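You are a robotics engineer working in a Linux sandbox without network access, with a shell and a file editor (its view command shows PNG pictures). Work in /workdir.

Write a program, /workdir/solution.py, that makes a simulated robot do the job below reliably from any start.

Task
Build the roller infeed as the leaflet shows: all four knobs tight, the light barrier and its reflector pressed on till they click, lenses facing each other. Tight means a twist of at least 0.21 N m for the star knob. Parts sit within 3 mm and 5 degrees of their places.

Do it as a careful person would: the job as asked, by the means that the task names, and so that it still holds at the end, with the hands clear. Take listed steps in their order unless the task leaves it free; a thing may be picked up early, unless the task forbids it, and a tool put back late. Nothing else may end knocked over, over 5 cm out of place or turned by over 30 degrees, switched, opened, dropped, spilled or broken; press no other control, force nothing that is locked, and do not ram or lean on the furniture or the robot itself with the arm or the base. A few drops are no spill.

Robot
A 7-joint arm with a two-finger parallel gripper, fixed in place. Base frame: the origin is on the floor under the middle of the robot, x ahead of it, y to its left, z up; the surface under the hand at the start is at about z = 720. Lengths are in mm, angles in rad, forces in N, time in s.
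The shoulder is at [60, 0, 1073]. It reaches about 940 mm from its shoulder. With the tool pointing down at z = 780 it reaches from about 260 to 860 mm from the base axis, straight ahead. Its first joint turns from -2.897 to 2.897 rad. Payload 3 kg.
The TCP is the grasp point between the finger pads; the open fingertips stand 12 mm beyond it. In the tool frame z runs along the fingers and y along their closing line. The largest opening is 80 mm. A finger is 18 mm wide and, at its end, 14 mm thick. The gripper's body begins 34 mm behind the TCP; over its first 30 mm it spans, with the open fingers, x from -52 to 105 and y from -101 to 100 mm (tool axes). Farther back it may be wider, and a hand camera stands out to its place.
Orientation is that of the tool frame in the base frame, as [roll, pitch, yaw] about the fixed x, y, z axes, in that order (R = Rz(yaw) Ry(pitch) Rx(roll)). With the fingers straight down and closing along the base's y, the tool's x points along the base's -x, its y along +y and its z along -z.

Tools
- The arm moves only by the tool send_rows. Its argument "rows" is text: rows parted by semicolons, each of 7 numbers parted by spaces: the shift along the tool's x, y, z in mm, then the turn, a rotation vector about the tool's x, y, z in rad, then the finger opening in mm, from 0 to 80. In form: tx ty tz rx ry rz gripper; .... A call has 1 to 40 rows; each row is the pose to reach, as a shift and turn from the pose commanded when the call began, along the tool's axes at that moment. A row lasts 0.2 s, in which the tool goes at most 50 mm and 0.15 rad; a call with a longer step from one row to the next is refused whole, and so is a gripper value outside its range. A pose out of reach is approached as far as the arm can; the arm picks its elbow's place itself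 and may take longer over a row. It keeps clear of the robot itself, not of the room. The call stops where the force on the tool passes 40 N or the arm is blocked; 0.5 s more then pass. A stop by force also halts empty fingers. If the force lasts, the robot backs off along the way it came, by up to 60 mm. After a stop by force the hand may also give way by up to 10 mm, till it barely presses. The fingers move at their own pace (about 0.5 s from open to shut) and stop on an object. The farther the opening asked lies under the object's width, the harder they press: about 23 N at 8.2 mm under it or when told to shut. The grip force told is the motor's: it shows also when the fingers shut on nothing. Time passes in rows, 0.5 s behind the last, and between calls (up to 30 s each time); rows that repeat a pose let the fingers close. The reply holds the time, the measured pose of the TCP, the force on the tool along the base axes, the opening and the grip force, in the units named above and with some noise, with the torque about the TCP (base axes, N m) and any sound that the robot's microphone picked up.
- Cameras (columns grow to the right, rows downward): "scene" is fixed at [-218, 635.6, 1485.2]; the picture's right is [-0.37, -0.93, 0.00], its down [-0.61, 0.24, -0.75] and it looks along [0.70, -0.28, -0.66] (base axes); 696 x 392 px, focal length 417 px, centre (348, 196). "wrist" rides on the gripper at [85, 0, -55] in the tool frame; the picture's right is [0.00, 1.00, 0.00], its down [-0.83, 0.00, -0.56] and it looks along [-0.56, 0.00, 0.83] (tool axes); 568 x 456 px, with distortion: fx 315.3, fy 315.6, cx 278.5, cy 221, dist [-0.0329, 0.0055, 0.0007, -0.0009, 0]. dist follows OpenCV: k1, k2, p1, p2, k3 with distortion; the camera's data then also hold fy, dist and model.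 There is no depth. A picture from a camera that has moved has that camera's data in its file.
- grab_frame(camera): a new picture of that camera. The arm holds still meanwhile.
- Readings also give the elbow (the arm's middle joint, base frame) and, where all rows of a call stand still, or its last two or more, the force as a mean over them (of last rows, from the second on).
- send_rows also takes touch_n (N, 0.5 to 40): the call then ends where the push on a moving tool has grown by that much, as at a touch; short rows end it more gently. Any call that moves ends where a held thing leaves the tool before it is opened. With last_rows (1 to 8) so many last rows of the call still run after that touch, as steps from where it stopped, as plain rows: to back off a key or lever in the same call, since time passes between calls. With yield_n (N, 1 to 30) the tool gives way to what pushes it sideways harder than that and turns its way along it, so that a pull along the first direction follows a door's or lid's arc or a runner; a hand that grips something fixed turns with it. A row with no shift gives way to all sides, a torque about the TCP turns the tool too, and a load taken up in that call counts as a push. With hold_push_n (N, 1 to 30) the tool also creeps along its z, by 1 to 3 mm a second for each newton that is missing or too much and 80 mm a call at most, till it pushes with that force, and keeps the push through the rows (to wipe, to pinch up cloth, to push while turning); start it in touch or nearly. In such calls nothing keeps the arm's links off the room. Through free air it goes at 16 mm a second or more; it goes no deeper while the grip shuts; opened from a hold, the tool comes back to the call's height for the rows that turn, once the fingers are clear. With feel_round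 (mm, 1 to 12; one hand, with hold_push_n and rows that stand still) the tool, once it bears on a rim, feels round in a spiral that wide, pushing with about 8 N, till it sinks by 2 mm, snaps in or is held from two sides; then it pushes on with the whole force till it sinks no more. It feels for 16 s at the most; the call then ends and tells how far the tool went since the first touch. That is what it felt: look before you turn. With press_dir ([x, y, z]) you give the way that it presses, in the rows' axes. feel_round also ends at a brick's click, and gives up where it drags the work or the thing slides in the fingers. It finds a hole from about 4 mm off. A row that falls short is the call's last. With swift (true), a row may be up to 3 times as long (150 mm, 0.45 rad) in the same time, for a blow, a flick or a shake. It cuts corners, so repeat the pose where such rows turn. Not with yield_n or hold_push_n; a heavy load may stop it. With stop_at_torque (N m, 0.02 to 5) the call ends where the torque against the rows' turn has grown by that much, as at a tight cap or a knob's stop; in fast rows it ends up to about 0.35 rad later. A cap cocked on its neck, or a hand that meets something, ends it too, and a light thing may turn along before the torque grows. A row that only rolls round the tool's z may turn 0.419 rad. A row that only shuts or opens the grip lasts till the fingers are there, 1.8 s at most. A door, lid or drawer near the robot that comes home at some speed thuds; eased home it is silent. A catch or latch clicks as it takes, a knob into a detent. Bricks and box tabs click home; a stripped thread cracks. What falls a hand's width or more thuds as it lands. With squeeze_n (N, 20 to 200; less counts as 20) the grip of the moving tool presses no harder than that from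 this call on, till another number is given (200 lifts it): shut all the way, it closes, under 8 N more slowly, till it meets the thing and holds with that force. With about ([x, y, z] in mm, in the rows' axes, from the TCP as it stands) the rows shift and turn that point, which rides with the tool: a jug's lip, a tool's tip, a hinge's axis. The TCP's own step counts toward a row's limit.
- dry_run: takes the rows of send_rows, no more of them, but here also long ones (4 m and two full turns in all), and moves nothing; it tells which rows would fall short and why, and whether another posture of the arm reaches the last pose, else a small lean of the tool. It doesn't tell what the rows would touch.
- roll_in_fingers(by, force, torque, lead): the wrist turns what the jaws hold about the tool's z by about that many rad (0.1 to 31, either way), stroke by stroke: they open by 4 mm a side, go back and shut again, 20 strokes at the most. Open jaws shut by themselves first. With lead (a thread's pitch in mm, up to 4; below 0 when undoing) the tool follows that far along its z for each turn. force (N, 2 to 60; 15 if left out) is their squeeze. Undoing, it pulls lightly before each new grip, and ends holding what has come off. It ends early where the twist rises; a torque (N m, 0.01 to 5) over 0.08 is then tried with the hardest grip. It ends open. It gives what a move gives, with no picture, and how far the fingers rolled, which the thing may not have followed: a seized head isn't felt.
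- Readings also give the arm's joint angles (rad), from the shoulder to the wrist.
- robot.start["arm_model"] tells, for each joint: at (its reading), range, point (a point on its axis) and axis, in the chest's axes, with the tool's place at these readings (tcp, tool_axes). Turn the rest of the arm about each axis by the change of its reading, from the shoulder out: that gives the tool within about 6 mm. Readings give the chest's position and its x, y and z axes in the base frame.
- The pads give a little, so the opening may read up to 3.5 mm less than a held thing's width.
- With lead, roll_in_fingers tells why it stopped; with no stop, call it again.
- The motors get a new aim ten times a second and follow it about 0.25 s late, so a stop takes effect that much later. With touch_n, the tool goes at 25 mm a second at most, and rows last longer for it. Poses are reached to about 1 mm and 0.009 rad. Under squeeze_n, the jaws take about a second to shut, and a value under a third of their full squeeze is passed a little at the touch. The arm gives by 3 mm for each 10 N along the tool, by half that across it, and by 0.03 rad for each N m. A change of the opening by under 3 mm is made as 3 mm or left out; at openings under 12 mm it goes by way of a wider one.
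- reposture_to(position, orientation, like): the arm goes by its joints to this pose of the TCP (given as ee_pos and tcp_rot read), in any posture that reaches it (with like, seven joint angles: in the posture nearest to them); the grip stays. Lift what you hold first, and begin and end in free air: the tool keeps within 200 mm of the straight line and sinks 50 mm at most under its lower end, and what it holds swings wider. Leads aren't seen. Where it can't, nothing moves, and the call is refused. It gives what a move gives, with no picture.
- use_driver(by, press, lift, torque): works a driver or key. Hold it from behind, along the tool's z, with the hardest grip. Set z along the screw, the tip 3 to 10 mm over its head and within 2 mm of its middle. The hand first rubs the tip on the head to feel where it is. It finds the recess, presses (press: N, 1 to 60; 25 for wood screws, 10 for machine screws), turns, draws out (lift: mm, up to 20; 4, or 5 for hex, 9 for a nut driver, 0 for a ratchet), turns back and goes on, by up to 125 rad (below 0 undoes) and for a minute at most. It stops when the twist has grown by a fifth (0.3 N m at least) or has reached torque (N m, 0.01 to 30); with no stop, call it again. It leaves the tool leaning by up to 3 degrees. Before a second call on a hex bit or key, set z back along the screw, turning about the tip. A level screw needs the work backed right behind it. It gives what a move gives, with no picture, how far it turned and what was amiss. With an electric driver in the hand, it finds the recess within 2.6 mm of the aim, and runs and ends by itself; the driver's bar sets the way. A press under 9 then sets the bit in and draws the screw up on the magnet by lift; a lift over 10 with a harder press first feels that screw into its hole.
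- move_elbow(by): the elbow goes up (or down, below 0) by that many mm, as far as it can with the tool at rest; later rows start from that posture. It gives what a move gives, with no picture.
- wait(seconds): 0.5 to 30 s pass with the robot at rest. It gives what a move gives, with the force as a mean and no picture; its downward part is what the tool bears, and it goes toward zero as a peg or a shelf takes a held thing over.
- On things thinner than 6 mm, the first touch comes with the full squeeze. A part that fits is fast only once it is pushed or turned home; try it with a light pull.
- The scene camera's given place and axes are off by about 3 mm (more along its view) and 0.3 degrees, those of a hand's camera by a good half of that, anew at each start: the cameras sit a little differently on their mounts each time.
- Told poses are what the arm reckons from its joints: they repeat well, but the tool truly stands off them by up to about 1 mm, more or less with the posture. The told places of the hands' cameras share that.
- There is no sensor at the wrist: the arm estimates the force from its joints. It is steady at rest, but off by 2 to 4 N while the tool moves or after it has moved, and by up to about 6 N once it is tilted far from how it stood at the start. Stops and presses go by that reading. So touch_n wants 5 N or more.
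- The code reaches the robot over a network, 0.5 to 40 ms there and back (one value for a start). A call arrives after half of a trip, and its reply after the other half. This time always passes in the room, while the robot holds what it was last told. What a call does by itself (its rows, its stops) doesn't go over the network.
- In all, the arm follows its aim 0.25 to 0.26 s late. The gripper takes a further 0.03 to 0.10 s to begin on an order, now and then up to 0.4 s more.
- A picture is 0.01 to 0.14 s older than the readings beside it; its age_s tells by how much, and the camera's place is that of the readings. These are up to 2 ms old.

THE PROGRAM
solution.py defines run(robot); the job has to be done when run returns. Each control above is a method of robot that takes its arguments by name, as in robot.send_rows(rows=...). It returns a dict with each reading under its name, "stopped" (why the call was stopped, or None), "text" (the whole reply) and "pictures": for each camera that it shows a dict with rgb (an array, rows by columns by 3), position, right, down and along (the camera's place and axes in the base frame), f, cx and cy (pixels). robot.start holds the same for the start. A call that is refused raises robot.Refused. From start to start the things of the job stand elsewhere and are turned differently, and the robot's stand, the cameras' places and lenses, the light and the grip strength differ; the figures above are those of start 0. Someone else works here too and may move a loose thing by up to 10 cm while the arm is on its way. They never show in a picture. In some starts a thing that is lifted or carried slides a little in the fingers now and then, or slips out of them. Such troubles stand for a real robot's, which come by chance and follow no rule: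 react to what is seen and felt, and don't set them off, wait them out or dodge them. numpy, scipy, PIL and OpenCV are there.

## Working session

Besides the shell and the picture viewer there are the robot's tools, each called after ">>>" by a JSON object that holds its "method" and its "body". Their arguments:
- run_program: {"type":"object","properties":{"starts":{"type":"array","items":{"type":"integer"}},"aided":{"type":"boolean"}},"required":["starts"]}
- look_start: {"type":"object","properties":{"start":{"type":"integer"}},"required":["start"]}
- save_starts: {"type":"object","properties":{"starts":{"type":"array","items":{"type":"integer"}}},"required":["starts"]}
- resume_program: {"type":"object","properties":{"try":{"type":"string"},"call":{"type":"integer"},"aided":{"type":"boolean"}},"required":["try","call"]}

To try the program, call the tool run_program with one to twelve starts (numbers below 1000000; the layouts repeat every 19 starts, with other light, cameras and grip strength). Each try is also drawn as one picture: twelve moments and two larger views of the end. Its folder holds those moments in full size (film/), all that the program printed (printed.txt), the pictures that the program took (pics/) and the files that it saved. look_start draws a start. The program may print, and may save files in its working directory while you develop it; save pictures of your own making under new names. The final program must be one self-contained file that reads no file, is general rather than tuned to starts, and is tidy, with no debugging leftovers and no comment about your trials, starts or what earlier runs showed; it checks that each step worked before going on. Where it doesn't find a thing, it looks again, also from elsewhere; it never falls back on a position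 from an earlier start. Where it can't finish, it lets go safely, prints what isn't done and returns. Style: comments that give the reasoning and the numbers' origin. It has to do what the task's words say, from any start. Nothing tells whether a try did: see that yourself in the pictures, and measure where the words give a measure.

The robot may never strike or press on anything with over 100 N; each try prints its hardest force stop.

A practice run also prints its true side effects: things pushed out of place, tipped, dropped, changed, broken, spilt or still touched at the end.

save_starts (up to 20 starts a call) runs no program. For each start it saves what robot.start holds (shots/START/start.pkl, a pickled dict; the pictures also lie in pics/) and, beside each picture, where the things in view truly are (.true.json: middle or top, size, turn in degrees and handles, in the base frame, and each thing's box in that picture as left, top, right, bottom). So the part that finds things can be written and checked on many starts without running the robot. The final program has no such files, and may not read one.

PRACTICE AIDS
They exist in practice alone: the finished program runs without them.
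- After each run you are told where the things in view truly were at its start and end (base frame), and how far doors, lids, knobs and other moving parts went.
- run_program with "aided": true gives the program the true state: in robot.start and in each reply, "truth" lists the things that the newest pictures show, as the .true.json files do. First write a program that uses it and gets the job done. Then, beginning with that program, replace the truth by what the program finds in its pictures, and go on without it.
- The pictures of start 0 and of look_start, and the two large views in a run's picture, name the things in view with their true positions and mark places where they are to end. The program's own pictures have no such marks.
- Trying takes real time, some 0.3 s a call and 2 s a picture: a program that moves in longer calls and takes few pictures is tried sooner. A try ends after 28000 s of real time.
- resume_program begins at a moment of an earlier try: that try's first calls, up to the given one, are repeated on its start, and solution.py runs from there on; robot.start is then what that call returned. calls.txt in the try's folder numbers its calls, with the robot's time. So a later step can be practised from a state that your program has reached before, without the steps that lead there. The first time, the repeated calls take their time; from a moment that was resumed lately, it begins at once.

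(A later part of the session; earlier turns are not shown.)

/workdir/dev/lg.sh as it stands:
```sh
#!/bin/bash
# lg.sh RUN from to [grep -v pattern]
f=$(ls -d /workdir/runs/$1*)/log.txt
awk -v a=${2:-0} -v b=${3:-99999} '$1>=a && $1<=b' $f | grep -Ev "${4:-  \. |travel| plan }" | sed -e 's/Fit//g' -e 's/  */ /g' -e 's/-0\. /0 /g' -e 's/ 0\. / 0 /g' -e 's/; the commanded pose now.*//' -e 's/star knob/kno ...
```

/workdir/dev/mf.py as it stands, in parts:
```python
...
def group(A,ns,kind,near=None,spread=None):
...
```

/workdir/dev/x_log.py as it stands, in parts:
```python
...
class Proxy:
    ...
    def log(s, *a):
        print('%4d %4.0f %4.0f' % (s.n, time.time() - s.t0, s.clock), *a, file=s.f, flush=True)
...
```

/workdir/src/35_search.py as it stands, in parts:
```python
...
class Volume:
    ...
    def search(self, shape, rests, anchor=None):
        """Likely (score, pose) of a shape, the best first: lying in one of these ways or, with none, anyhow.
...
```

>>> {"method": "run_program", "body": {"starts": [0,12,13,14,96,97,98,99], "aided": true}}

```text
start 0: the program ran to its end; ended at 2426 s after 1189 calls; force stops 0; side effects: infeed knob2 on the floor; picture: runs/031_start0/film.png
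truly, at the start (base frame, mm): roller frame middle [574.0, 394.0, 748.0], turned -45.0 degrees; roller middle [194.0, 463.0, 741.0], turned 44.0 degrees; roller middle [230.0, 498.0, 741.0], turned 44.0 degrees; roller middle [266.0, 533.0, 741.0], turned 44.0 degrees; roller middle [273.0, 319.0, 735.0], turned -135.0 degrees; roller middle [325.0, 616.0, 741.0], turned 44.0 degrees; roller middle [466.0, 727.0, 735.0], turned -12.0 degrees; guide rail middle [410.0, 357.0, 734.0], turned -49.0 degrees; guide rail middle [376.0, 304.0, 734.0], turned 138.0 degrees; end stop middle [878.0, 148.0, 753.0], turned 66.0 degrees; star knob middle [722.0, 63.0, 735.0], turned -27.0 degrees; star knob middle [784.0, 254.0, 735.0], turned 107.0 degrees; star knob middle [574.0, 104.0, 735.0], turned -34.0 degrees; star knob middle [735.0, 212.0, 735.0], turned 115.0 degrees; light barrier middle [638.0, 135.0, 730.0], turned -55.0 degrees; reflector middle [668.0, 11.0, 728.0], turned -136.0 degrees
truly, at the end (base frame, mm): roller frame middle [573.0, 394.0, 748.0], turned -45.0 degrees; roller middle [611.0, 355.0, 757.0], turned -45.0 degrees; roller middle [578.0, 388.0, 757.0], turned -45.0 degrees; roller middle [511.0, 455.0, 757.0], turned -45.0 degrees; roller middle [545.0, 421.0, 757.0], turned 135.0 degrees; roller middle [478.0, 488.0, 757.0], turned -45.0 degrees; roller middle [646.0, 322.0, 757.0], turned -44.0 degrees; guide rail middle [597.0, 474.0, 780.0], turned -44.0 degrees; guide rail middle [493.0, 369.0, 780.0], turned 136.0 degrees; end stop middle [673.0, 295.0, 765.0], turned 136.0 degrees; star knob middle [442.0, 415.0, 791.0], turned -19.0 degrees; star knob middle [550.0, 526.0, 791.0], turned 17.0 degrees; star knob middle [648.0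, 426.0, 791.0], turned -140.0 degrees; light barrier middle [638.0, 135.0, 730.0], turned -55.0 degrees; reflector middle [668.0, 9.0, 728.0], turned -133.0 degrees
star knob: the part slipped out of the fingers
star knob: the part slipped out of the fingers
star knob: none is to be seen
star knob: none is to be seen
star knob: none is to be seen
star knob: none is to be seen
star knob: none is to be seen
star knob: none is to be seen
star knob: none is to be seen
star knob: none is to be seen
star knob: none is to be seen
star knob: none is to be seen
star knob: none is to be seen
star knob: none is to be seen
star knob: none is to be seen
star knob: none is to be seen
star knob: none is to be seen
star knob: none is to be seen
Stopped: no try with the star knob worked.
Not mounted: star knob, reflector, light barrier.
calls 1189 real 1717 sim 2426 {'grab': 219, 'send': 788, 'repo': 29}

start 12: the program ran to its end; ended at 1520 s after 718 calls; force stops 0; side effects: none; picture: runs/031_start12/film.png
truly, at the start (base frame, mm): roller frame middle [554.0, 433.0, 748.0], turned -42.0 degrees; roller middle [217.0, 448.0, 741.0], turned 46.0 degrees; roller middle [252.0, 484.0, 741.0], turned 46.0 degrees; roller middle [287.0, 520.0, 741.0], turned 46.0 degrees; roller middle [322.0, 555.0, 741.0], turned 46.0 degrees; roller middle [357.0, 591.0, 741.0], turned 46.0 degrees; roller middle [392.0, 627.0, 741.0], turned 46.0 degrees; guide rail middle [474.0, 267.0, 734.0], turned -48.0 degrees; guide rail middle [346.0, 266.0, 734.0], turned 137.0 degrees; end stop middle [791.0, 186.0, 753.0], turned -144.0 degrees; star knob middle [590.0, 115.0, 735.0], turned 23.0 degrees; star knob middle [602.0, 46.0, 735.0], turned -139.0 degrees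; star knob middle [633.0, 205.0, 735.0], turned -64.0 degrees; star knob middle [717.0, 304.0, 735.0], turned 32.0 degrees; light barrier middle [688.0, 245.0, 730.0], turned 16.0 degrees; reflector middle [700.0, 137.0, 728.0], turned 144.0 degrees
truly, at the end (base frame, mm): roller frame middle [554.0, 433.0, 748.0], turned -42.0 degrees; roller middle [630.0, 365.0, 757.0], turned -42.0 degrees; roller middle [595.0, 397.0, 757.0], turned -42.0 degrees; roller middle [560.0, 428.0, 757.0], turned -42.0 degrees; roller middle [526.0, 460.0, 757.0], turned -42.0 degrees; roller middle [456.0, 523.0, 757.0], turned -42.0 degrees; roller middle [490.0, 491.0, 757.0], turned -42.0 degrees; guide rail middle [576.0, 514.0, 780.0], turned -42.0 degrees; guide rail middle [476.0, 405.0, 780.0], turned 138.0 degrees; end stop middle [659.0, 338.0, 765.0], turned -42.0 degrees; star knob middle [525.0, 355.0, 791.0], turned -172.0 degrees; star knob middle [524.0, 563.0, 791.0], turned -121.0 degrees; star knob middle [421.0, 448.0, 791.0], turned -120.0 degrees; star knob middle [628.0, 469.0, 791.0], turned -168.0 degrees; light barrier middle [589.0, 295.0, 787.0], turned -42.0 degrees; reflector middle [695.0, 412.0, 787.0], turned -42.0 degrees
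reflector: it isn't where it was
The roller infeed is built.
calls 718 real 1095 sim 1520 {'grab': 89, 'send': 728, 'repo': 4}

start 13: the program ran to its end; ended at 806 s after 319 calls; force stops 0; side effects: none; picture: runs/031_start13/film.png
truly, at the start (base frame, mm): roller frame middle [497.0, 300.0, 748.0], turned -44.0 degrees; roller middle [152.0, 279.0, 735.0], turned 63.0 degrees; roller middle [188.0, 397.0, 741.0], turned 36.0 degrees; roller middle [228.0, 426.0, 741.0], turned 36.0 degrees; roller middle [269.0, 455.0, 741.0], turned 36.0 degrees; roller middle [310.0, 485.0, 741.0], turned 36.0 degrees; roller middle [431.0, 600.0, 735.0], turned -159.0 degrees; guide rail middle [386.0, 218.0, 734.0], turned -46.0 degrees; guide rail middle [380.0, 143.0, 734.0], turned 133.0 degrees; end stop middle [595.0, 22.0, 753.0], turned -85.0 degrees; star knob middle [709.0, -44.0, 735.0], turned 71.0 degrees; star knob middle [778.0, 123.0, 735.0], turned -122.0 degrees; star knob middle [770.0, 262.0, 735.0], turned -30.0 degrees; star knob middle [626.0, 131.0, 735.0], turned -78.0 degrees; light barrier middle [499.0, -14.0, 730.0], turned 25.0 degrees; reflector middle [697.0, 189.0, 728.0], turned 167.0 degrees
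truly, at the end (base frame, mm): roller frame middle [497.0, 300.0, 748.0], turned -44.0 degrees; roller middle [536.0, 261.0, 757.0], turned -44.0 degrees; roller middle [503.0, 295.0, 757.0], turned -44.0 degrees; roller middle [469.0, 328.0, 757.0], turned -44.0 degrees; roller middle [435.0, 361.0, 757.0], turned -44.0 degrees; roller middle [402.0, 394.0, 757.0], turned -44.0 degrees; roller middle [245.0, 601.0, 735.0], turned 137.0 degrees; guide rail middle [386.0, 218.0, 734.0], turned -46.0 degrees; guide rail middle [380.0, 143.0, 734.0], turned 133.0 degrees; end stop middle [595.0, 22.0, 753.0], turned -85.0 degrees; star knob middle [709.0, -44.0, 735.0], turned 71.0 degrees; star knob middle [778.0, 123.0, 735.0], turned -122.0 degrees; star knob middle [626.0, 131.0, 735.0], turned -78.0 degrees; light barrier middle [499.0, -14.0, 730.0], turned 25.0 degrees; reflector middle [697.0, 189.0, 728.0], turned 167.0 degrees; roller board middle [250.0, 440.0, 726.0], turned -55.0 degrees
roller: the hand met something on its way down
roller: the part slipped out of the fingers
roller: the hand has no room to take it
roller: the hand has no room to take it
roller: the hand has no room to take it
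roller: the hand has no room to take it
roller: the hand has no room to take it
roller: the hand has no room to take it
roller: the hand has no room to take it
roller: the hand has no room to take it
roller: the hand has no room to take it
roller: the hand has no room to take it
roller: the hand has no room to take it
roller: the hand has no room to take it
roller: the hand has no room to take it
Stopped: no try with the roller worked.
Not mounted: roller, end stop, guide rail, guide rail, star knob, star knob, star knob, star knob, reflector, light barrier.
calls 319 real 752 sim 806 {'grab': 65, 'send': 184, 'repo': 12}

start 14: the program ran to its end; ended at 1445 s after 696 calls; force stops 0; side effects: none; picture: runs/031_start14/film.png
truly, at the start (base frame, mm): roller frame middle [461.0, 493.0, 748.0], turned -47.0 degrees; roller middle [144.0, 542.0, 741.0], turned 48.0 degrees; roller middle [177.0, 579.0, 741.0], turned 48.0 degrees; roller middle [210.0, 616.0, 741.0], turned 48.0 degrees; roller middle [244.0, 653.0, 741.0], turned 48.0 degrees; roller middle [277.0, 691.0, 741.0], turned 48.0 degrees; roller middle [310.0, 728.0, 741.0], turned 48.0 degrees; guide rail middle [342.0, 403.0, 734.0], turned -50.0 degrees; guide rail middle [327.0, 307.0, 734.0], turned 136.0 degrees; end stop middle [728.0, 360.0, 753.0], turned 17.0 degrees; star knob middle [620.0, 348.0, 735.0], turned -134.0 degrees; star knob middle [566.0, 178.0, 735.0], turned -66.0 degrees; star knob middle [729.0, 189.0, 735.0], turned -172.0 degrees; star knob middle [495.0, 157.0, 735.0], turned -55.0 degrees; light barrier middle [595.0, 261.0, 730.0], turned 32.0 degrees; reflector middle [461.0, 277.0, 728.0], turned 33.0 degrees
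truly, at the end (base frame, mm): roller frame middle [460.0, 493.0, 748.0], turned -47.0 degrees; roller middle [529.0, 419.0, 757.0], turned -47.0 degrees; roller middle [497.0, 453.0, 757.0], turned -47.0 degrees; roller middle [465.0, 488.0, 757.0], turned -47.0 degrees; roller middle [400.0, 556.0, 757.0], turned -47.0 degrees; roller middle [369.0, 591.0, 757.0], turned -47.0 degrees; roller middle [432.0, 521.0, 757.0], turned -47.0 degrees; guide rail middle [487.0, 573.0, 780.0], turned -47.0 degrees; guide rail middle [379.0, 471.0, 780.0], turned 133.0 degrees; end stop middle [556.0, 390.0, 765.0], turned -47.0 degrees; star knob middle [440.0, 625.0, 791.0], turned -150.0 degrees; star knob middle [537.0, 522.0, 791.0], turned -126.0 degrees; star knob middle [426.0, 418.0, 791.0], turned 54.0 degrees; star knob middle [328.0, 519.0, 791.0], turned -147.0 degrees; light barrier middle [483.0, 353.0, 787.0], turned -47.0 degrees; reflector middle [598.0, 461.0, 787.0], turned -46.0 degrees
The roller infeed is built.
calls 696 real 1093 sim 1445 {'grab': 88, 'send': 741, 'repo': 4}

start 96: the program ran to its end; ended at 1518 s after 711 calls; force stops 0; side effects: none; picture: runs/031_start96/film.png
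truly, at the start (base frame, mm): roller frame middle [604.0, -27.0, 748.0], turned -91.0 degrees; roller middle [350.0, 248.0, 741.0], turned 2.0 degrees; roller middle [401.0, 227.0, 741.0], turned 3.0 degrees; roller middle [451.0, 229.0, 741.0], turned 3.0 degrees; roller middle [501.0, 231.0, 741.0], turned 3.0 degrees; roller middle [551.0, 234.0, 741.0], turned 3.0 degrees; roller middle [681.0, 223.0, 735.0], turned 8.0 degrees; guide rail middle [426.0, 20.0, 734.0], turned 96.0 degrees; guide rail middle [336.0, -57.0, 734.0], turned 93.0 degrees; end stop middle [706.0, -336.0, 753.0], turned 68.0 degrees; star knob middle [420.0, -198.0, 735.0], turned -80.0 degrees; star knob middle [344.0, -449.0, 735.0], turned 44.0 degrees; star knob middle [445.0, -432.0, 735.0], turned 116.0 degrees; star knob middle [665.0, -268.0, 735.0], turned -174.0 degrees; light barrier middle [524.0, -371.0, 730.0], turned 57.0 degrees; reflector middle [450.0, -344.0, 728.0], turned 136.0 degrees
truly, at the end (base frame, mm): roller frame middle [605.0, -26.0, 748.0], turned -92.0 degrees; roller middle [603.0, -128.0, 757.0], turned -92.0 degrees; roller middle [603.0, -81.0, 757.0], turned -92.0 degrees; roller middle [605.0, -34.0, 757.0], turned -92.0 degrees; roller middle [606.0, 13.0, 757.0], turned -92.0 degrees; roller middle [607.0, 60.0, 757.0], turned -92.0 degrees; roller middle [611.0, 107.0, 757.0], turned 88.0 degrees; guide rail middle [681.0, 11.0, 780.0], turned -92.0 degrees; guide rail middle [533.0, 15.0, 780.0], turned 88.0 degrees; end stop middle [599.0, -168.0, 765.0], turned 88.0 degrees; star knob middle [531.0, 86.0, 791.0], turned 166.0 degrees; star knob middle [682.0, -61.0, 791.0], turned -35.0 degrees; star knob middle [685.0, 80.0, 791.0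], turned -161.0 degrees; star knob middle [526.0, -55.0, 791.0], turned -177.0 degrees; light barrier middle [522.0, -142.0, 787.0], turned -92.0 degrees; reflector middle [680.0, -147.0, 787.0], turned -92.0 degrees
star knob: it has turned in the fingers
star knob: it had to be put down anyhow
The roller infeed is built.
calls 711 real 1156 sim 1518 {'grab': 92, 'send': 778, 'repo': 5}

start 97: the program ran to its end; ended at 674 s after 380 calls; force stops 2, the hardest at 40 N; side effects: none; picture: runs/031_start97/film.png
truly, at the start (base frame, mm): roller frame middle [472.0, 436.0, 748.0], turned 133.0 degrees; roller middle [105.0, 411.0, 735.0], turned -132.0 degrees; roller middle [169.0, 525.0, 741.0], turned 40.0 degrees; roller middle [207.0, 557.0, 741.0], turned 40.0 degrees; roller middle [246.0, 589.0, 741.0], turned 40.0 degrees; roller middle [284.0, 621.0, 741.0], turned 40.0 degrees; roller middle [423.0, 748.0, 735.0], turned 36.0 degrees; guide rail middle [377.0, 345.0, 734.0], turned -47.0 degrees; guide rail middle [270.0, 299.0, 734.0], turned 121.0 degrees; end stop middle [706.0, 292.0, 753.0], turned -49.0 degrees; star knob middle [771.0, 232.0, 735.0], turned 26.0 degrees; star knob middle [564.0, 135.0, 735.0], turned 87.0 degrees; star knob middle [679.0, 112.0, 735.0], turned 0.0 degrees; star knob middle [424.0, 182.0, 735.0], turned -93.0 degrees; light barrier middle [699.0, 367.0, 730.0], turned 69.0 degrees; reflector middle [745.0, 166.0, 728.0], turned 38.0 degrees
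truly, at the end (base frame, mm): roller frame middle [472.0, 436.0, 748.0], turned 133.0 degrees; roller middle [402.0, 511.0, 757.0], turned 133.0 degrees; roller middle [467.0, 442.0, 757.0], turned -47.0 degrees; roller middle [498.0, 406.0, 757.0], turned -47.0 degrees; roller middle [530.0, 372.0, 757.0], turned -47.0 degrees; roller middle [563.0, 338.0, 757.0], turned -47.0 degrees; roller middle [434.0, 476.0, 757.0], turned -47.0 degrees; guide rail middle [179.0, 380.0, 736.0], turned 174.0 degrees; guide rail middle [445.0, 356.0, 780.0], turned 133.0 degrees; end stop middle [376.0, 539.0, 765.0], turned -47.0 degrees; star knob middle [564.0, 135.0, 735.0], turned 87.0 degrees; star knob middle [424.0, 182.0, 735.0], turned -93.0 degrees; light barrier middle [699.0, 367.0, 730.0], turned 69.0 degrees; roller board middle [227.0, 574.0, 726.0], turned -50.0 degrees
guide rail: it isn't where it was
guide rail: it didn't go home
guide rail: it didn't go home
guide rail: it isn't where it was
guide rail: it isn't where it was
guide rail: stopped in row 21: the force on the tool passed its limit at 40 N (the readings are from after the stop); the commanded pose is now the measured one
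guide rail: it isn't where it was
guide rail: stopped in row 8: the force on the tool passed its limit at 40 N (the readings are from after the stop); the commanded pose is now the measured one
guide rail: it isn't where it was
guide rail: it isn't where it was
guide rail: it isn't where it was
guide rail: it isn't where it was
guide rail: it isn't where it was
guide rail: it isn't where it was
Stopped: no try with the guide rail worked.
Not mounted: guide rail, star knob, star knob, star knob, star knob, reflector, light barrier.
calls 380 real 549 sim 674 {'grab': 75, 'send': 204, 'repo': 6}

start 98: the program ran to its end; ended at 1477 s after 689 calls; force stops 0; side effects: none; picture: runs/031_start98/film.png
truly, at the start (base frame, mm): roller frame middle [491.0, 352.0, 748.0], turned -45.0 degrees; roller middle [118.0, 405.0, 741.0], turned 45.0 degrees; roller middle [153.0, 440.0, 741.0], turned 45.0 degrees; roller middle [189.0, 475.0, 741.0], turned 45.0 degrees; roller middle [225.0, 510.0, 741.0], turned 45.0 degrees; roller middle [260.0, 545.0, 741.0], turned 45.0 degrees; roller middle [348.0, 618.0, 735.0], turned 48.0 degrees; guide rail middle [324.0, 302.0, 734.0], turned 133.0 degrees; guide rail middle [323.0, 164.0, 734.0], turned -34.0 degrees; end stop middle [700.0, 198.0, 753.0], turned 39.0 degrees; star knob middle [635.0, -93.0, 735.0], turned 149.0 degrees; star knob middle [653.0, 91.0, 735.0], turned 178.0 degrees; star knob middle [665.0, 17.0, 735.0], turned -125.0 degrees; star knob middle [626.0, 178.0, 735.0], turned 128.0 degrees; light barrier middle [794.0, 136.0, 730.0], turned -126.0 degrees; reflector middle [796.0, 222.0, 728.0], turned 135.0 degrees
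truly, at the end (base frame, mm): roller frame middle [489.0, 351.0, 748.0], turned -45.0 degrees; roller middle [561.0, 279.0, 757.0], turned -45.0 degrees; roller middle [528.0, 312.0, 757.0], turned -45.0 degrees; roller middle [494.0, 346.0, 757.0], turned -45.0 degrees; roller middle [461.0, 379.0, 757.0], turned -45.0 degrees; roller middle [395.0, 446.0, 757.0], turned -45.0 degrees; roller middle [429.0, 413.0, 757.0], turned -45.0 degrees; guide rail middle [515.0, 431.0, 780.0], turned -45.0 degrees; guide rail middle [409.0, 328.0, 780.0], turned 135.0 degrees; end stop middle [589.0, 252.0, 765.0], turned 135.0 degrees; star knob middle [458.0, 274.0, 791.0], turned -32.0 degrees; star knob middle [565.0, 384.0, 791.0], turned 151.0 degrees; star knob middle [358.0, 373.0, 791.0], turned -90.0 degrees; star knob middle [466.0, 484.0, 791.0], turned 136.0 degrees; light barrier middle [517.0, 212.0, 787.0], turned -45.0 degrees; reflector middle [629.0, 324.0, 787.0], turned -46.0 degrees
star knob: the part slipped out of the fingers
The roller infeed is built.
calls 689 real 1106 sim 1478 {'grab': 85, 'send': 753, 'repo': 4}

start 99: the program ran to its end; ended at 1529 s after 733 calls; force stops 0; side effects: none; picture: runs/031_start99/film.png
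truly, at the start (base frame, mm): roller frame middle [434.0, 405.0, 748.0], turned -39.0 degrees; roller middle [103.0, 471.0, 741.0], turned 42.0 degrees; roller middle [140.0, 505.0, 741.0], turned 42.0 degrees; roller middle [177.0, 539.0, 741.0], turned 42.0 degrees; roller middle [214.0, 572.0, 741.0], turned 42.0 degrees; roller middle [251.0, 606.0, 741.0], turned 42.0 degrees; roller middle [288.0, 640.0, 741.0], turned 42.0 degrees; guide rail middle [290.0, 323.0, 734.0], turned -53.0 degrees; guide rail middle [235.0, 248.0, 734.0], turned 134.0 degrees; end stop middle [418.0, 55.0, 753.0], turned -147.0 degrees; star knob middle [517.0, -38.0, 735.0], turned -70.0 degrees; star knob middle [604.0, 128.0, 735.0], turned -133.0 degrees; star knob middle [709.0, 201.0, 735.0], turned -136.0 degrees; star knob middle [617.0, 281.0, 735.0], turned 50.0 degrees; light barrier middle [554.0, 67.0, 730.0], turned -29.0 degrees; reflector middle [427.0, 186.0, 728.0], turned 124.0 degrees
truly, at the end (base frame, mm): roller frame middle [433.0, 405.0, 748.0], turned -39.0 degrees; roller middle [512.0, 340.0, 757.0], turned -39.0 degrees; roller middle [475.0, 370.0, 757.0], turned -39.0 degrees; roller middle [439.0, 400.0, 757.0], turned -39.0 degrees; roller middle [366.0, 459.0, 757.0], turned -39.0 degrees; roller middle [330.0, 489.0, 757.0], turned -39.0 degrees; roller middle [403.0, 430.0, 757.0], turned -39.0 degrees; guide rail middle [450.0, 487.0, 780.0], turned -39.0 degrees; guide rail middle [357.0, 372.0, 780.0], turned 141.0 degrees; end stop middle [543.0, 316.0, 765.0], turned -39.0 degrees; star knob middle [410.0, 326.0, 791.0], turned 47.0 degrees; star knob middle [397.0, 532.0, 791.0], turned -116.0 degrees; star knob middle [299.0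, 414.0, 791.0], turned 175.0 degrees; star knob middle [505.0, 444.0, 791.0], turned -165.0 degrees; light barrier middle [475.0, 269.0, 787.0], turned -39.0 degrees; reflector middle [575.0, 391.0, 787.0], turned -39.0 degrees
The roller infeed is built.
calls 733 real 1124 sim 1529 {'grab': 91, 'send': 753, 'repo': 4}
```

```bash
cd /workdir && grep -n "=== FILL\|RAISED" runs/031_start0/log.txt | cut -c1-120 | head -30; n=$(grep "=== FILL seat12" runs/031_start0/log.txt | awk '{print $1}'); W=230 dev/lg.sh 031_start0 $n $((n+45)) "xxxx" | head -70
```

```text
45:  53  179   64 === FILL seat0 roller
74:  69  201  113 === FILL seat1 roller
104:  86  217  140 === FILL seat2 roller
133: 103  236  169 === FILL seat3 roller
162: 120  256  198 === FILL seat4 roller
191: 137  275  228 === FILL seat5 roller
245: 168  314  284 === FILL seat6 end stop
277: 186  336  315 === FILL seat7 guide rail
307: 204  357  343 === FILL seat8 guide rail
336: 221  376  367 === FILL seat9 star knob
448: 308  529  582 === FILL seat10 star knob
560: 395  661  797 === FILL seat11 star knob
604: 422  683  836 travel [[552.07  65.77 797.09  -2.19   1.37   0.9 ] star knob@[550.3 100.2 734.1] [[ 0.    4.24 39.24
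728: 506  774  975 lift [20 Move(hold [ 0.    0.   39.    2.22 -2.22  0.  ] w31 take 47 leave 47 goal [440.4  416.4  770
895: 634  965 1267 === FILL seat12 star knob
634 . send 6 [440.2, 416.4, 847.0] F [-1.2, 0.8, -0.1] Tz 0.03 gap 45.7 q3 0.29 
634 === FILL seat12 knob
635 . send 6 {'touch_n': 15} [439.7, 416.6, 882.2] F [-0.6, -0.9, -1.6] Tz 0.0 gap 45.7 q3 0.32 
636 . send 26 [495.7, 348.8, 932.8] F [-0.7, 0.4, -1.1] Tz 0.09 gap 45.7 q3 -0.03 
636 travel [[496.38 348.56 933.14 -0.93 -2.91 -0.04]]  err [ 0.5 -0.2 0.41 -1.88 1.81 2.97]
637 . send 3 [495.7, 348.8, 932.9] F [-0.8, 0.5, -1.2] Tz 0.09 gap 79.7 q3 -0.03 
639 . send 15 [510.6, 272.1, 932.9] F [0.1, -0.1, -1.0] Tz 0.06 gap 79.7 q3 0.06 
639 travel [[510.47 272.11 933.14 1.44 -2.69 0.07]]  err [-0.08 -0.12 0.24 -1.67 -2.19 0.8 ]
641 . send 15 [586.3, 288.3, 932.4] F [-1.3, 0.2, -1.6] Tz 0.09 gap 79.7 q3 0.14 
641 travel [[586.47 288.43 933.14 2.99 -0.86 0.14]]  err [-0.15 0.2 0.5 -1.76 -4.19 1.79]
642 confirm [light barrier@[637.4 134.8 729.8] [v638 v640]] -> True [(0.96/89) (0.95/55)]x7 moved [ 0.13 0 0.03 0 0 0. ] truth off [-0.6 -0.2 -0.2] yaw -55.0 tilt 90
642 review [[v638 v640 v642]]  2
642 find_missing [[v638 v640 v642] [[540.55 317.18 720. 0 0. 0 ] [480 480 72]]] -> False [(0.12/40) (0.09/45)]x24 missing ['knob']; last [('light barrier@[637.4 134.8 729.8]', array([-0., 1., 0.]), 'truth off [-0.6 -0.2 -0.2] yaw 
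642 find_missing [[v638 v640 v642] [[540.55 317.18 720. 0 0. 0 ] [420 420 120]]] -> False [(0.21/39) (0.23/103)]x48 missing ['knob']; last [('light barrier@[637.4 134.8 729.8]', array([-0., 1., 0.]), 'truth off [-0.6 -0.2 -0.2] ya
643 . send 21 [798.0, 179.8, 1070.8] F [-0.1, 0.8, 0.2] Tz 0.05 gap 79.7 q3 -0.22 
643 travel [[ 798.74 180.33 1070.71 0.37 -3.07 0.01]]  err [ 0.5 -0.35 -0.05 -3.85 -0.2 4.5 ]
645 . send 6 [668.3, 287.8, 1070.7] F [-1.6, 1.0, -1.1] Tz 0.14 gap 79.7 q3 -0.16 
645 travel [[ 667.81 288.66 1070.71 0.68 -3.02 0.02]]  err [-0.07 -0.5 0.01 0.43 -2.19 -0.6 ]
647 . send 6 [547.2, 395.1, 1070.6] F [-1.0, 0.7, -1.2] Tz 0.02 gap 79.7 q3 -0.05 
647 travel [[ 546.76 395.35 1070.71 1.04 -2.92 0.02]]  err [-0.18 -0.47 0.1 3.41 -4.18 4.13]
649 . send 5 [435.1, 507.0, 1070.9] F [-0.7, 1.0, -0.9] Tz 0.03 gap 79.7 q3 0.08 
649 travel [[ 434.86 506.71 1070.71 1.39 -2.77 0.03]]  err [-0.36 -0.02 -0.2 0.22 2.81 3.85]
651 . send 6 [327.1, 627.9, 1070.4] F [-1.4, -0.9, -1.3] Tz 0.16 gap 79.7 q3 0.14 
651 travel [[ 326.7 627.64 1070.71 1.71 -2.59 0.04]]  err [-0.41 -0.27 0.29 0.73 -2.19 -2.98]
653 . send 5 [187.8, 568.6, 1038.7] F [-2.1, 0.1, -1.3] Tz 0.23 gap 79.7 q3 0.23 
653 travel [[ 187.02 568.31 1039.16 1.73 -2.16 0.39]]  err [-0.5 -0.5 0.22 0.46 -3.19 -1.81]
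655 . send 6 [327.9, 428.8, 1039.0] F [-1.6, -0.3, 0.3] Tz 0.15 gap 79.7 q3 0.09 
655 travel [[ 327.01 428.8 1039.16 1.33 -2.39 0.3 ]]  err [-0.5 -0.5 -0.06 -2.68 -1.18 -1.91]
657 . send 6 [466.9, 291.6, 1038.6] F [-1.7, -0.2, 0.1] Tz 0.1 gap 79.7 q3 -0.08 
657 travel [[ 467.22 290.34 1039.16 0.83 -2.58 0.19]]  err [-0.5 0.5 0.3 -2.47 -1.18 -2.34]
659 . send 6 [608.2, 152.1, 1039.5] F [-0.7, 1.0, -0.9] Tz 0.21 gap 79.7 q3 -0.29 
659 travel [[ 608.46 152.19 1039.16 0.36 -2.67 0.08]]  err [ 0.39 -0.01 -0.19 -0.61 2.81 -2.04]
661 . send 6 [687.0, 11.3, 1031.1] F [-1.0, 0.2, -0.4] Tz 0.05 gap 79.7 q3 -0.38 
661 travel [[ 687.29 12.3 1031.3 0.03 -2.9 0 ]]  err [ 0.25 -0.5 0.27 -0.58 -0.19 0.69]
662 . repo 1 [687.1, 12.2, 1031.8] F [-1.4, -0.1, -0.4] Tz 0.03 gap 79.7 q3 -0.03 
663 confirm [reflector@[667.6 9. 727.8] [v660 v663]] -> True [(0.96/80) (0.93/42)]x7 moved [-0.21 0 0.2 0 0.01 0 ] truth off [-0.4 0 -0.2] yaw -133.0 tilt 90
663 confirm [light barrier@[637.8 134.3 729.8] [v658 v660 v663]] -> True [(0.95/119) (0.95/43)]x7 moved [-0.52 0 0.02 0 0 0 ] truth off [-0.2 -0.7 -0.2] yaw -55.0 tilt 90
663 review [[v644 v646 v648 v650]]  2
663 find_missing [[v644 v646 v648 v650] [[579.15 344.37 720. 0 0. -0.78] [1150 720 72]]] -> False [(0.09/87) (0.25/36)]x24 missing ['knob']; last [('light barrier@[637.8 134.3 729.8]', array([-0., 1., 0.]), 'truth off [-0.2 -0.7 -
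664 . send 13 [525.5, 422.8, 935.6] F [-0.3, -0.6, -1.0] Tz 0.03 gap 79.7 q3 0.13 
664 travel [[525.41 421.92 933.14 -0.82 -2.94 -0.04]]  err [ 0.5 0.5 -0.5 -2.04 4.5 4.49]
666 . send 15 [544.7, 347.6, 933.0] F [-0.4, 0.0, -0.9] Tz 0.1 gap 79.7 q3 0.29 
666 travel [[545. 346.7 933.14 1.54 -2.64 0.07]]  err [-0.5 0.5 0.08 -4.5 -4.19 0.31]
667 . repo 1 [544.4, 347.8, 933.1] F [-0.4, 0.6, -0.7] Tz 0.09 gap 79.7 q3 0.02 
669 . send 15 [619.9, 368.0, 933.2] F [-0.9, 0.6, -0.3] Tz 0.07 gap 79.7 q3 0.21 
669 travel [[619.61 368.47 933.14 3.02 -0.75 0.15]]  err [ 0.48 0.28 -0.01 4.5 -0.2 -4.5 ]
670 review [[v665 v668 v670]]  [(0.86/4160) (0.86/4160)]x1 2
670 find_missing [[v665 v668 v670] [[571.73 393.82 720. 0 0. 0 ] [480 480 72]]] -> False [(0.10/31) (0.22/68)]x24 missing ['knob']; last [('light barrier@[637.8 134.3 729.8]', array([-0., 1., 0.]), 'truth off [-0.2 -0.7 -0.2] yaw 
670 find_missing [[v665 v668 v670] [[571.73 393.82 720. 0 0. 0 ] [420 420 120]]] -> False [(0.26/31) (0.06/48)]x43 missing ['knob']; last [('light barrier@[637.8 134.3 729.8]', array([-0., 1., 0.]), 'truth off [-0.2 -0.7 -0.2] yaw
670 search [[540.55 317.18 770.27]]  
671 . send 6 {'touch_n': 15} [617.2, 370.2, 969.2] F [-0.7, 0.6, -1.5] Tz 0.06 gap 79.7 q3 0.22 
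672 . send 29 [496.5, 348.5, 931.9] F [0.1, 0.7, -0.9] Tz 0.04 gap 79.7 q3 -0.08 
672 travel [[496.17 348.4 933.14 -0.93 -2.91 -0.04]]  err [-0.33 0.26 0.5 -4.5 -2.19 -0.05]
674 . send 15 [510.3, 271.5, 932.5] F [-2.2, -0.1, -0.8] Tz 0.08 gap 79.7 q3 0.01 
674 travel [[510.26 271.96 933.14 1.44 -2.69 0.07]]  err [ 0.3 -0.29 0.5 3.99 -4.5 -4.2 ]
676 . send 15 [586.3, 288.4, 933.7] F [-0.7, 0.9, -1.1] Tz 0.01 gap 79.7 q3 0.11 
676 travel [[586.26 288.27 933.14 2.99 -0.86 0.14]]  err [ 0.02 -0.13 -0.5 4.5 1.81 -1.22]
677 confirm [light barrier@[637.4 134.4 729.8] [v673 v675]] -> True [(0.97/88) (0.96/55)]x7 moved [ 0.27 0 -0.22 0 0 0 ] truth off [-0.6 -0.6 -0.2] yaw -55.0 tilt 90
677 review [[v673 v675 v677]]  2
677 find_missing [[v673 v675 v677] [[540.34 317.02 720. 0 0. 0 ] [480 480 72]]] -> False [(0.21/38) (0.00/29)]x24 missing ['knob']; last [('light barrier@[637.4 134.4 729.8]', array([-0., 1., 0.]), 'truth off [-0.6 -0.6 -0.2] yaw 
677 find_missing [[v673 v675 v677] [[540.34 317.02 720. 0 0. 0 ] [420 420 120]]] -> False [(0.23/35) (0.20/93)]x48 missing ['knob']; last [('light barrier@[637.4 134.4 729.8]', array([-0., 1., 0.]), 'truth off [-0.6 -0.6 -0.2] yaw
678 . send 21 [799.0, 180.0, 1071.7] F [-1.5, 1.0, -0.9] Tz 0.05 gap 79.7 q3 -0.24 
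678 travel [[ 798.64 180.16 1070.71 0.37 -3.07 0.01]]  err [-0.26 -0.24 -0.5 -1.74 -2.19 3.29]
```

```bash
cd /workdir && W=200 dev/lg.sh 031_start0 395 430 "travel|confirm" | cut -c1-200; echo ...; W=200 dev/lg.sh 031_start0 431 507 "travel|confirm| \. |review" | cut -c1-200; sed -n 1,3p runs/031_start0/calls.txt | cut -c1-200
```

```text
395 . send 6 [649.1, 426.4, 846.6] F [-1.0, 1.6, -0.7] Tz 0.14 gap 45.7 q3 0.30 
395 === FILL seat11 knob
395 plan [[] seat11]  
395 plan [[knob@[573.2 103.7 734.1] knob@[721.7 62.3 734.1]] seat11] -> [knob@[573.2 103.7 734.1] Move(hold [ 0 4. 35. 1.21 1.21 -1.21] w31 take 47 leave 47 goal [548.53 79.35 734.1 0.08 2.19 2.19] le
395 plan [[knob@[573.2 103.7 734.1]] seat11] -> [knob@[573.2 103.7 734.1] Move(hold [ 0 4. 35. 1.21 1.21 -1.21] w31 take 47 leave 47 goal [548.53 79.35 734.1 0.08 2.19 2.19] lean 0 stop)] 
396 . send 10 [585.7, 95.0, 837.2] F [-0.9, 1.3, 0.5] Tz 0.16 gap 45.7 q3 0.33 
397 . repo 1 [586.4, 94.7, 837.8] F [-1.0, 0.9, -0.6] Tz 0.12 gap 45.7 q3 0.00 
398 . send 3 [586.4, 94.7, 837.8] F [-0.9, 0.8, -0.6] Tz 0.13 gap 79.7 q3 0.00 
399 plan [[knob@[573.2 104.5 734.1]] seat11] -> [knob@[573.2 104.5 734.1] Move(hold [ 0 4. 35. 1.21 1.21 -1.21] w31 take 47 leave 47 goal [548.56 79.35 734.1 0.08 2.19 2.19] lean 0 stop)] 
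400 . send 3 [561.3, 112.6, 772.7] F [-1.9, 0.8, -1.2] Tz 0.07 gap 46.6 q3 0.04 
402 . send 9 {'touch_n': 8} [560.7, 113.1, 737.4] F [0.3, 1.4, -0.5] Tz 0.09 gap 46.6 q3 0.04 
403 . send 3 {'squeeze_n': 200} [560.7, 113.1, 737.5] F [0.0, 1.5, -0.1] Tz 0.09 gap 31.0 q3 0.04 
404 . send 6 {'touch_n': 12} [560.8, 113.2, 757.9] F [-0.3, 1.0, -1.6] Tz 0.04 gap 31.0 q3 0.04 
404 lift [20 Move(hold [ 0 4. 35. 1.21 1.21 -1.21] w31 take 47 leave 47 goal [548.56 79.35 734.1 0.08 2.19 2.19] lean 0 stop)] -> True 
405 . send 11 [550.9, 115.4, 775.5] F [-0.8, 0.6, -0.4] Tz 0.05 gap 31.0 q3 -0.15 
406 see_hold [v406]  [(0.69/176) (0.72/176)]x12 slid [ 0.38 0.68 0.3 0 0 0 ] truth off [-0.8 0.3 -1.2] yaw -79.0 tilt 90
407 . send 5 {'touch_n': 15} [551.5, 115.3, 745.2] F [-0.8, 1.1, -1.9] Tz 0.15 gap 31.0 q3 -0.12 
408 see_hold [v408]  [(0.67/175) (0.72/177)]x12 slid [-0.15 -0.19 -0.25 0 0 0 ] truth off [-1. 0.3 -1.2] yaw -83.0 tilt 90
409 . send 2 {'touch_n': 15} [551.5, 115.3, 745.2] F [-0.9, 1.2, -1.7] Tz 0.15 gap 31.0 q3 -0.12 
410 . send 8 {'touch_n': 6} [551.5, 115.3, 737.5] F [-1.4, 0.7, 0.5] Tz 0.14 gap 31.0 q3 -0.11 stopped in row 6: touch
410 lower [[548.56 79.35 734.1 0.08 2.19 2.19] 1.50]  off [ 0.03 -0.14 0.31 -0.01 0 0. ]
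411 . send 3 [551.5, 115.3, 737.5] F [-1.4, 0.5, -0.1] Tz 0.14 gap 47.0 q3 -0.11 
412 . send 6 [550.9, 115.1, 771.7] F [-1.4, 1.1, 0.5] Tz 0.01 gap 47.0 q3 -0.15 
413 plan [[] seat11]  
413 plan [[knob@[550. 100.3 734.1] knob@[721.7 62.3 734.1]] seat11] -> [knob@[550. 100.3 734.1] Move(hold [ 0 4.24 39.24 1.76 1.76 -0.73] w31 take 47 leave 47 goal [550. 70. 720. 0 0 -2.69] lean 45 st
413 plan [[knob@[550. 100.3 734.1]] seat11] -> [knob@[550. 100.3 734.1] Move(hold [ 0 4.24 39.24 1.76 1.76 -0.73] w31 take 47 leave 47 goal [550. 70. 720. 0 0 -2.69] lean 45 stop)] 
414 . send 3 [548.8, 84.4, 837.7] F [-0.8, 0.6, -1.2] Tz 0.0 gap 47.0 q3 -0.26 
415 . send 3 [548.8, 84.5, 837.6] F [-0.8, 0.6, -1.2] Tz 0.01 gap 79.9 q3 -0.26 
416 plan [[knob@[550.2 99.9 734.1]] seat11] -> [knob@[550.2 99.9 734.1] Move(hold [ 0 4.24 39.24 1.76 1.76 -0.73] w31 take 47 leave 47 goal [550. 70. 720. 0 0 -2.69] lean 45 stop)] 
417 . send 8 [553.4, 143.1, 763.0] F [-2.7, -0.1, -1.2] Tz 0.38 gap 47.0 q3 -0.47 
419 . send 8 {'touch_n': 8} [552.0, 118.5, 738.8] F [-1.0, 0.3, -2.2] Tz 0.2 gap 47.0 q3 -0.48 
420 . send 3 {'squeeze_n': 200} [552.0, 118.6, 738.8] F [-1.1, 0.2, -2.3] Tz 0.2 gap 31.1 q3 -0.48 
421 . send 5 {'touch_n': 12} [551.6, 119.0, 758.6] F [-1.1, -0.3, -1.1] Tz 0.21 gap 31.1 q3 -0.49 
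421 lift [20 Move(hold [ 0 4.24 39.24 1.76 1.76 -0.73] w31 take 47 leave 47 goal [550. 70. 720. 0 0 -2.69] lean 45 stop)] -> True 
422 . send 16 [552.2, 87.5, 790.4] F [-0.9, 2.8, -1.9] Tz 0.16 gap 0.0 q3 -0.04 stopped in row 10: the held thing left the tool; the commanded pose is now the measured one
423 . send 6 {'touch_n': 15} [561.7, 83.4, 824.3] F [-1.9, 1.8, -0.8] Tz 0.08 gap 0.0 q3 -0.04 heard: thud, thud, thud, thud
424 . send 25 [524.4, 133.7, 933.5] F [-0.9, 0.3, -1.1] Tz 0.03 gap 0.0 q3 -0.29 
425 . repo 1 [524.4, 133.6, 933.4] F [-0.8, 0.4, -1.1] Tz 0.03 gap 0.0 q3 -0.29 
426 . send 3 [524.2, 133.7, 933.3] F [-0.9, 0.5, -1.7] Tz 0.03 gap 79.9 q3 -0.29 
428 . send 15 [506.6, 57.8, 933.0] F [-0.8, 1.3, -0.4] Tz 0.11 gap 79.9 q3 -0.32 
429 . repo 1 [506.6, 57.9, 932.9] F [-0.7, 1.4, -0.4] Tz 0.09 gap 79.9 q3 -0.32 
...
432 find_missing [[v427 v430 v432] [[552.2 87.5 720. 0 0. 0 ] [480 480 72]]] -> False [(0.00/48) (0.19/81)]x24 missing ['knob']; last [('light barrier@[637.3 134.6 729.8]', array([-0., 1., 0.]), 'trut
432 find_missing [[v427 v430 v432] [[552.2 87.5 720. 0 0. 0 ] [420 420 120]]] -> False [(0.14/44) (0.18/44)]x48 missing ['knob']; last [('light barrier@[637.3 134.6 729.8]', array([-0., 1., 0.]), 'tru
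455 find_missing [[v435 v437 v439 v442] [[579.52 344.48 720. 0 0. -0.78] [1150 720 72]]] -> False [(0.18/84) (0.07/40)]x24 missing ['knob']; last [('light barrier@[637.5 134.8 729.8]', array([-0., 1.,
462 find_missing [[v457 v460 v462] [[572.14 393.94 720. 0 0. 0 ] [480 480 72]]] -> False [(0.14/22) (0.20/55)]x24 missing ['knob']; last [('light barrier@[637.5 134.8 729.8]', array([-0., 1., 0.]), 't
462 find_missing [[v457 v460 v462] [[572.14 393.94 720. 0 0. 0 ] [420 420 120]]] -> False [(0.15/48) (0.15/47)]x48 missing ['knob']; last [('light barrier@[637.5 134.8 729.8]', array([-0., 1., 0.]), '
462 search [[552.2 87.5 790.4]]  
462 plan [[] seat11]  
462 plan [[knob@[723.4 62.4 734.1]] seat11] -> [knob@[723.4 62.4 734.1] Move(hold [ 0 4. 35. 1.21 -1.21 1.21] w31 take 47 leave 37 goal [690.68 70.94 734.1 1.23 -1.18 -1.18] lean 0 stop)] 
462 plan [[knob@[723.4 62.4 734.1]] seat11] -> [knob@[723.4 62.4 734.1] Move(hold [ 0 4. 35. 1.21 -1.21 1.21] w31 take 47 leave 37 goal [690.68 70.94 734.1 1.23 -1.18 -1.18] lean 0 stop)] 
465 plan [[knob@[723.5 62.5 734.1]] seat11] -> [knob@[723.5 62.5 734.1] Move(hold [ 0 4. 35. 1.21 -1.21 1.21] w31 take 47 leave 37 goal [690.68 70.81 734.1 1.23 -1.18 -1.18] lean 0 stop)] 
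470 lift [20 Move(hold [ 0 4. 35. 1.21 -1.21 1.21] w31 take 47 leave 37 goal [690.68 70.81 734.1 1.23 -1.18 -1.18] lean 0 stop)] -> True 
472 see_hold [v472]  [(0.72/112) (0.68/112)]x2 slid [-0.27 0.23 -0.49 0 0 0 ] truth off [ 0.2 0.1 -1.7] yaw -100.0 tilt 90
474 see_hold [v474]  [(0.71/112) (0.68/111)]x2 slid [ 0.07 -0.22 0.12 0 0 0 ] truth off [ 0.3 0 -1.6] yaw -70.0 tilt 90
476 lower [[690.68 70.81 734.1 1.23 -1.18 -1.18] 1.50]  off [-0.03 0.35 -0.61 0.01 0 0. ]
479 plan [[] seat11]  
479 plan [[knob@[670.3 70.3 734.1]] seat11] -> [knob@[670.3 70.3 734.1] Move(hold [ 0 5.2 38. 1.58 -1.58 0.91] w31 take 37 leave 47 goal [670. 70. 720. 0 0. -0.48] lean 60 stop)] 
479 plan [[knob@[670.3 70.3 734.1]] seat11] -> [knob@[670.3 70.3 734.1] Move(hold [ 0 5.2 38. 1.58 -1.58 0.91] w31 take 37 leave 47 goal [670. 70. 720. 0 0. -0.48] lean 60 stop)] 
482 plan [[knob@[670. 70. 734.1]] seat11] -> [knob@[670. 70. 734.1] Move(hold [ 0 5.2 38. 1.58 -1.58 0.91] w31 take 37 leave 47 goal [670. 70. 720. 0 0. -0.48] lean 60 stop)] 
487 lift [20 Move(hold [ 0 5.2 38. 1.58 -1.58 0.91] w31 take 37 leave 47 goal [670. 70. 720. 0 0. -0.48] lean 60 stop)] -> True 
489 see_hold [v489]  [(1.00/86) (1.00/74)]x2 slid [-0.12 0.41 -0.18 0 0. 0 ] truth off [-1.1 -0.1 -0.6] yaw 63.0 tilt 0
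491 see_hold [v491]  [(0.55/56) (1.00/72)]x2 slid [-3.08 0.24 -1.5 0 -0.03 0 ] truth off [-0.7 0 -0.7] yaw 63.0 tilt 0
493 see_hold [v493]  [(1.00/72) (1.00/73)]x2 slid [-0.02 -0.06 -0.02 0 0 0 ] truth off [-1. 0.2 -0.7] yaw 63.0 tilt 2
495 lower [[670. 70. 720. 0 0. -0.48] 1.50]  off [ 0.09 0.71 -0.13 0 0. 0 ]
498 plan [[] seat11]  
498 plan [[knob@[670.1 69.7 740.7]] seat11] -> [knob@[670.1 69.7 740.7] Move(hold [ 0 0. 39. 2.22 -2.22 0 ] w31 take 47 leave 47 goal [440.4 416.4 770.15 0 0 0.48] lean 0 SEAT)] 
498 plan [[knob@[670.1 69.7 740.7]] seat11] -> [knob@[670.1 69.7 740.7] Move(hold [ 0 0. 39. 2.22 -2.22 0 ] w31 take 47 leave 47 goal [440.4 416.4 770.15 0 0 0.48] lean 0 SEAT)] 
501 plan [[knob@[669.8 69. 740.7]] seat11] -> [knob@[669.8 69. 740.7] Move(hold [ 0 0. 39. 2.22 -2.22 0 ] w31 take 47 leave 47 goal [440.4 416.4 770.15 0 0 0.48] lean 0 SEAT)] 
506 lift [20 Move(hold [ 0 0. 39. 2.22 -2.22 0 ] w31 take 47 leave 47 goal [440.4 416.4 770.15 0 0 0.48] lean 0 SEAT)] RAISED Setback('the part slipped out of the fingers') []
1 0.0 s grab_frame
2 4.5 s send_rows
3 4.5 s grab_frame
```

```bash
cd /workdir && cat > dev/slips.py <<'EOF'
import glob,re,sys
for f in sorted(glob.glob('/workdir/runs/0[2-9][0-9]_start*/log.txt')):
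    L=open(f).read().split('\n')
    for i,l in enumerate(L):
        if 'left the tool' in l and '  . ' in l:
            p=re.search(r'\[([-\d., ]+)\] F',l).group(1)
            lift=[x for x in L[max(0,i-14):i+3] if ' lift ' in x or ' plan ' in x and 'Move' in x]
            kind=[x for x in L[:i] if '=== FILL' in x]; kind=kind[-1].split('seat')[-1] if kind else ''
            m=re.search(r'hold \[([^\]]*)\]',lift[-1]).group(1) if lift else ''
            heard=[x.split('heard')[1][:30] for x in L[i:i+3] if 'heard' in x]
            found=[x for x in L[i:i+120] if 'find_missing' in x and '-> True' in x]
            w=re.search(r"last \[\('([^']*)'",found[0]).group(1) if found else None
            print(f.split('/')[-2],l.split()[0],kind,'at',p,re.search(r'send (\d+)',l).group(1),re.search(r'row \d+',l).group(0),'hold',' '.join(m.split()),heard,'->',w)
EOF
python dev/slips.py
```

```text
028_start0 443 11 star knob at 576.7, 111.5, 789.3 25 row 5 hold 0. 0. 39. 2.8 1.43 0. [] -> star knob@[600.9  83.8 732.1]
028_start3 165 6 end stop at 579.8, 70.5, 764.0 7 row 7 hold -0. 10. 20.7 -0. 2.22 -2.22 [] -> star knob@[581.3  70.4 734.1]
028_start3 770 13 reflector at 736.1, 202.2, 759.2 5 row 5 hold 0. -10.39 39.5 -1.58 -1.58 -0.91 [] -> reflector@[730.8 219.7 727.8]
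028_start3 821 14 light barrier at 805.8, 93.9, 789.2 28 row 20 hold 0. 8.66 38.5 1.58 -1.58 0.91 [] -> light barrier@[871.   51.1 729.8]
028_start3 877 14 light barrier at 758.9, 131.9, 788.7 22 row 6 hold 0. 0. 33.5 2.22 -2.22 0. [] -> light barrier@[844.8  98.7 729.8]
029_start11 568 12 star knob at 520.0, 369.9, 811.2 23 row 8 hold  [] -> light barrier@[744.6 313.3 729.7]
029_start4 717 14 light barrier at 526.7, 113.3, 779.0 20 row 13 hold 0. 8.66 38.5 1.58 -1.58 0.91 [] -> light barrier@[472.6 164.1 732.8]
029_start7 669 14 light barrier at 790.2, 219.7, 755.8 6 row 6 hold 0. 6. 20.75 1.57 -0. -0. [] -> light barrier@[788.2 224.3 729.8]
030_start0 60 0 roller at 324.2, 617.3, 767.6 5 row 5 hold 0. 0. 4. 2.22 -2.22 0. [] -> roller@[323.9 616.  741. ]
030_start13 173 5 roller at 360.7, 616.6, 857.1 35 row 6 hold 0. 64.86 8.22 2.22 2.22 -0. [] -> roller@[387.6 654.4 735. ]
030_start16 432 11 star knob at 553.4, 256.3, 795.3 27 row 6 hold 0. 0. 39. 3.1 -0.49 0. [] -> star knob@[568.3 221.5 740.7]
031_start0 422 11 star knob at 552.2, 87.5, 790.4 16 row 10 hold 0. 4.24 39.24 1.76 1.76 -0.73 [': thud, thud, thud, thud'] -> None
031_start0 506 11 star knob at 669.5, 69.2, 779.1 5 row 5 hold 0. 0. 39. 2.22 -2.22 0. [] -> None
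031_start13 177 5 roller at 337.3, 531.1, 786.7 28 row 7 hold 0. 0. 6. 2.22 -2.22 0. [] -> roller@[244.3 601.4 735. ]
031_start98 342 10 star knob at 632.1, 196.1, 822.5 19 row 5 hold 0. 0. 39. 2.22 2.22 0. [] -> star knob@[636.4 167.6 740.7]
```

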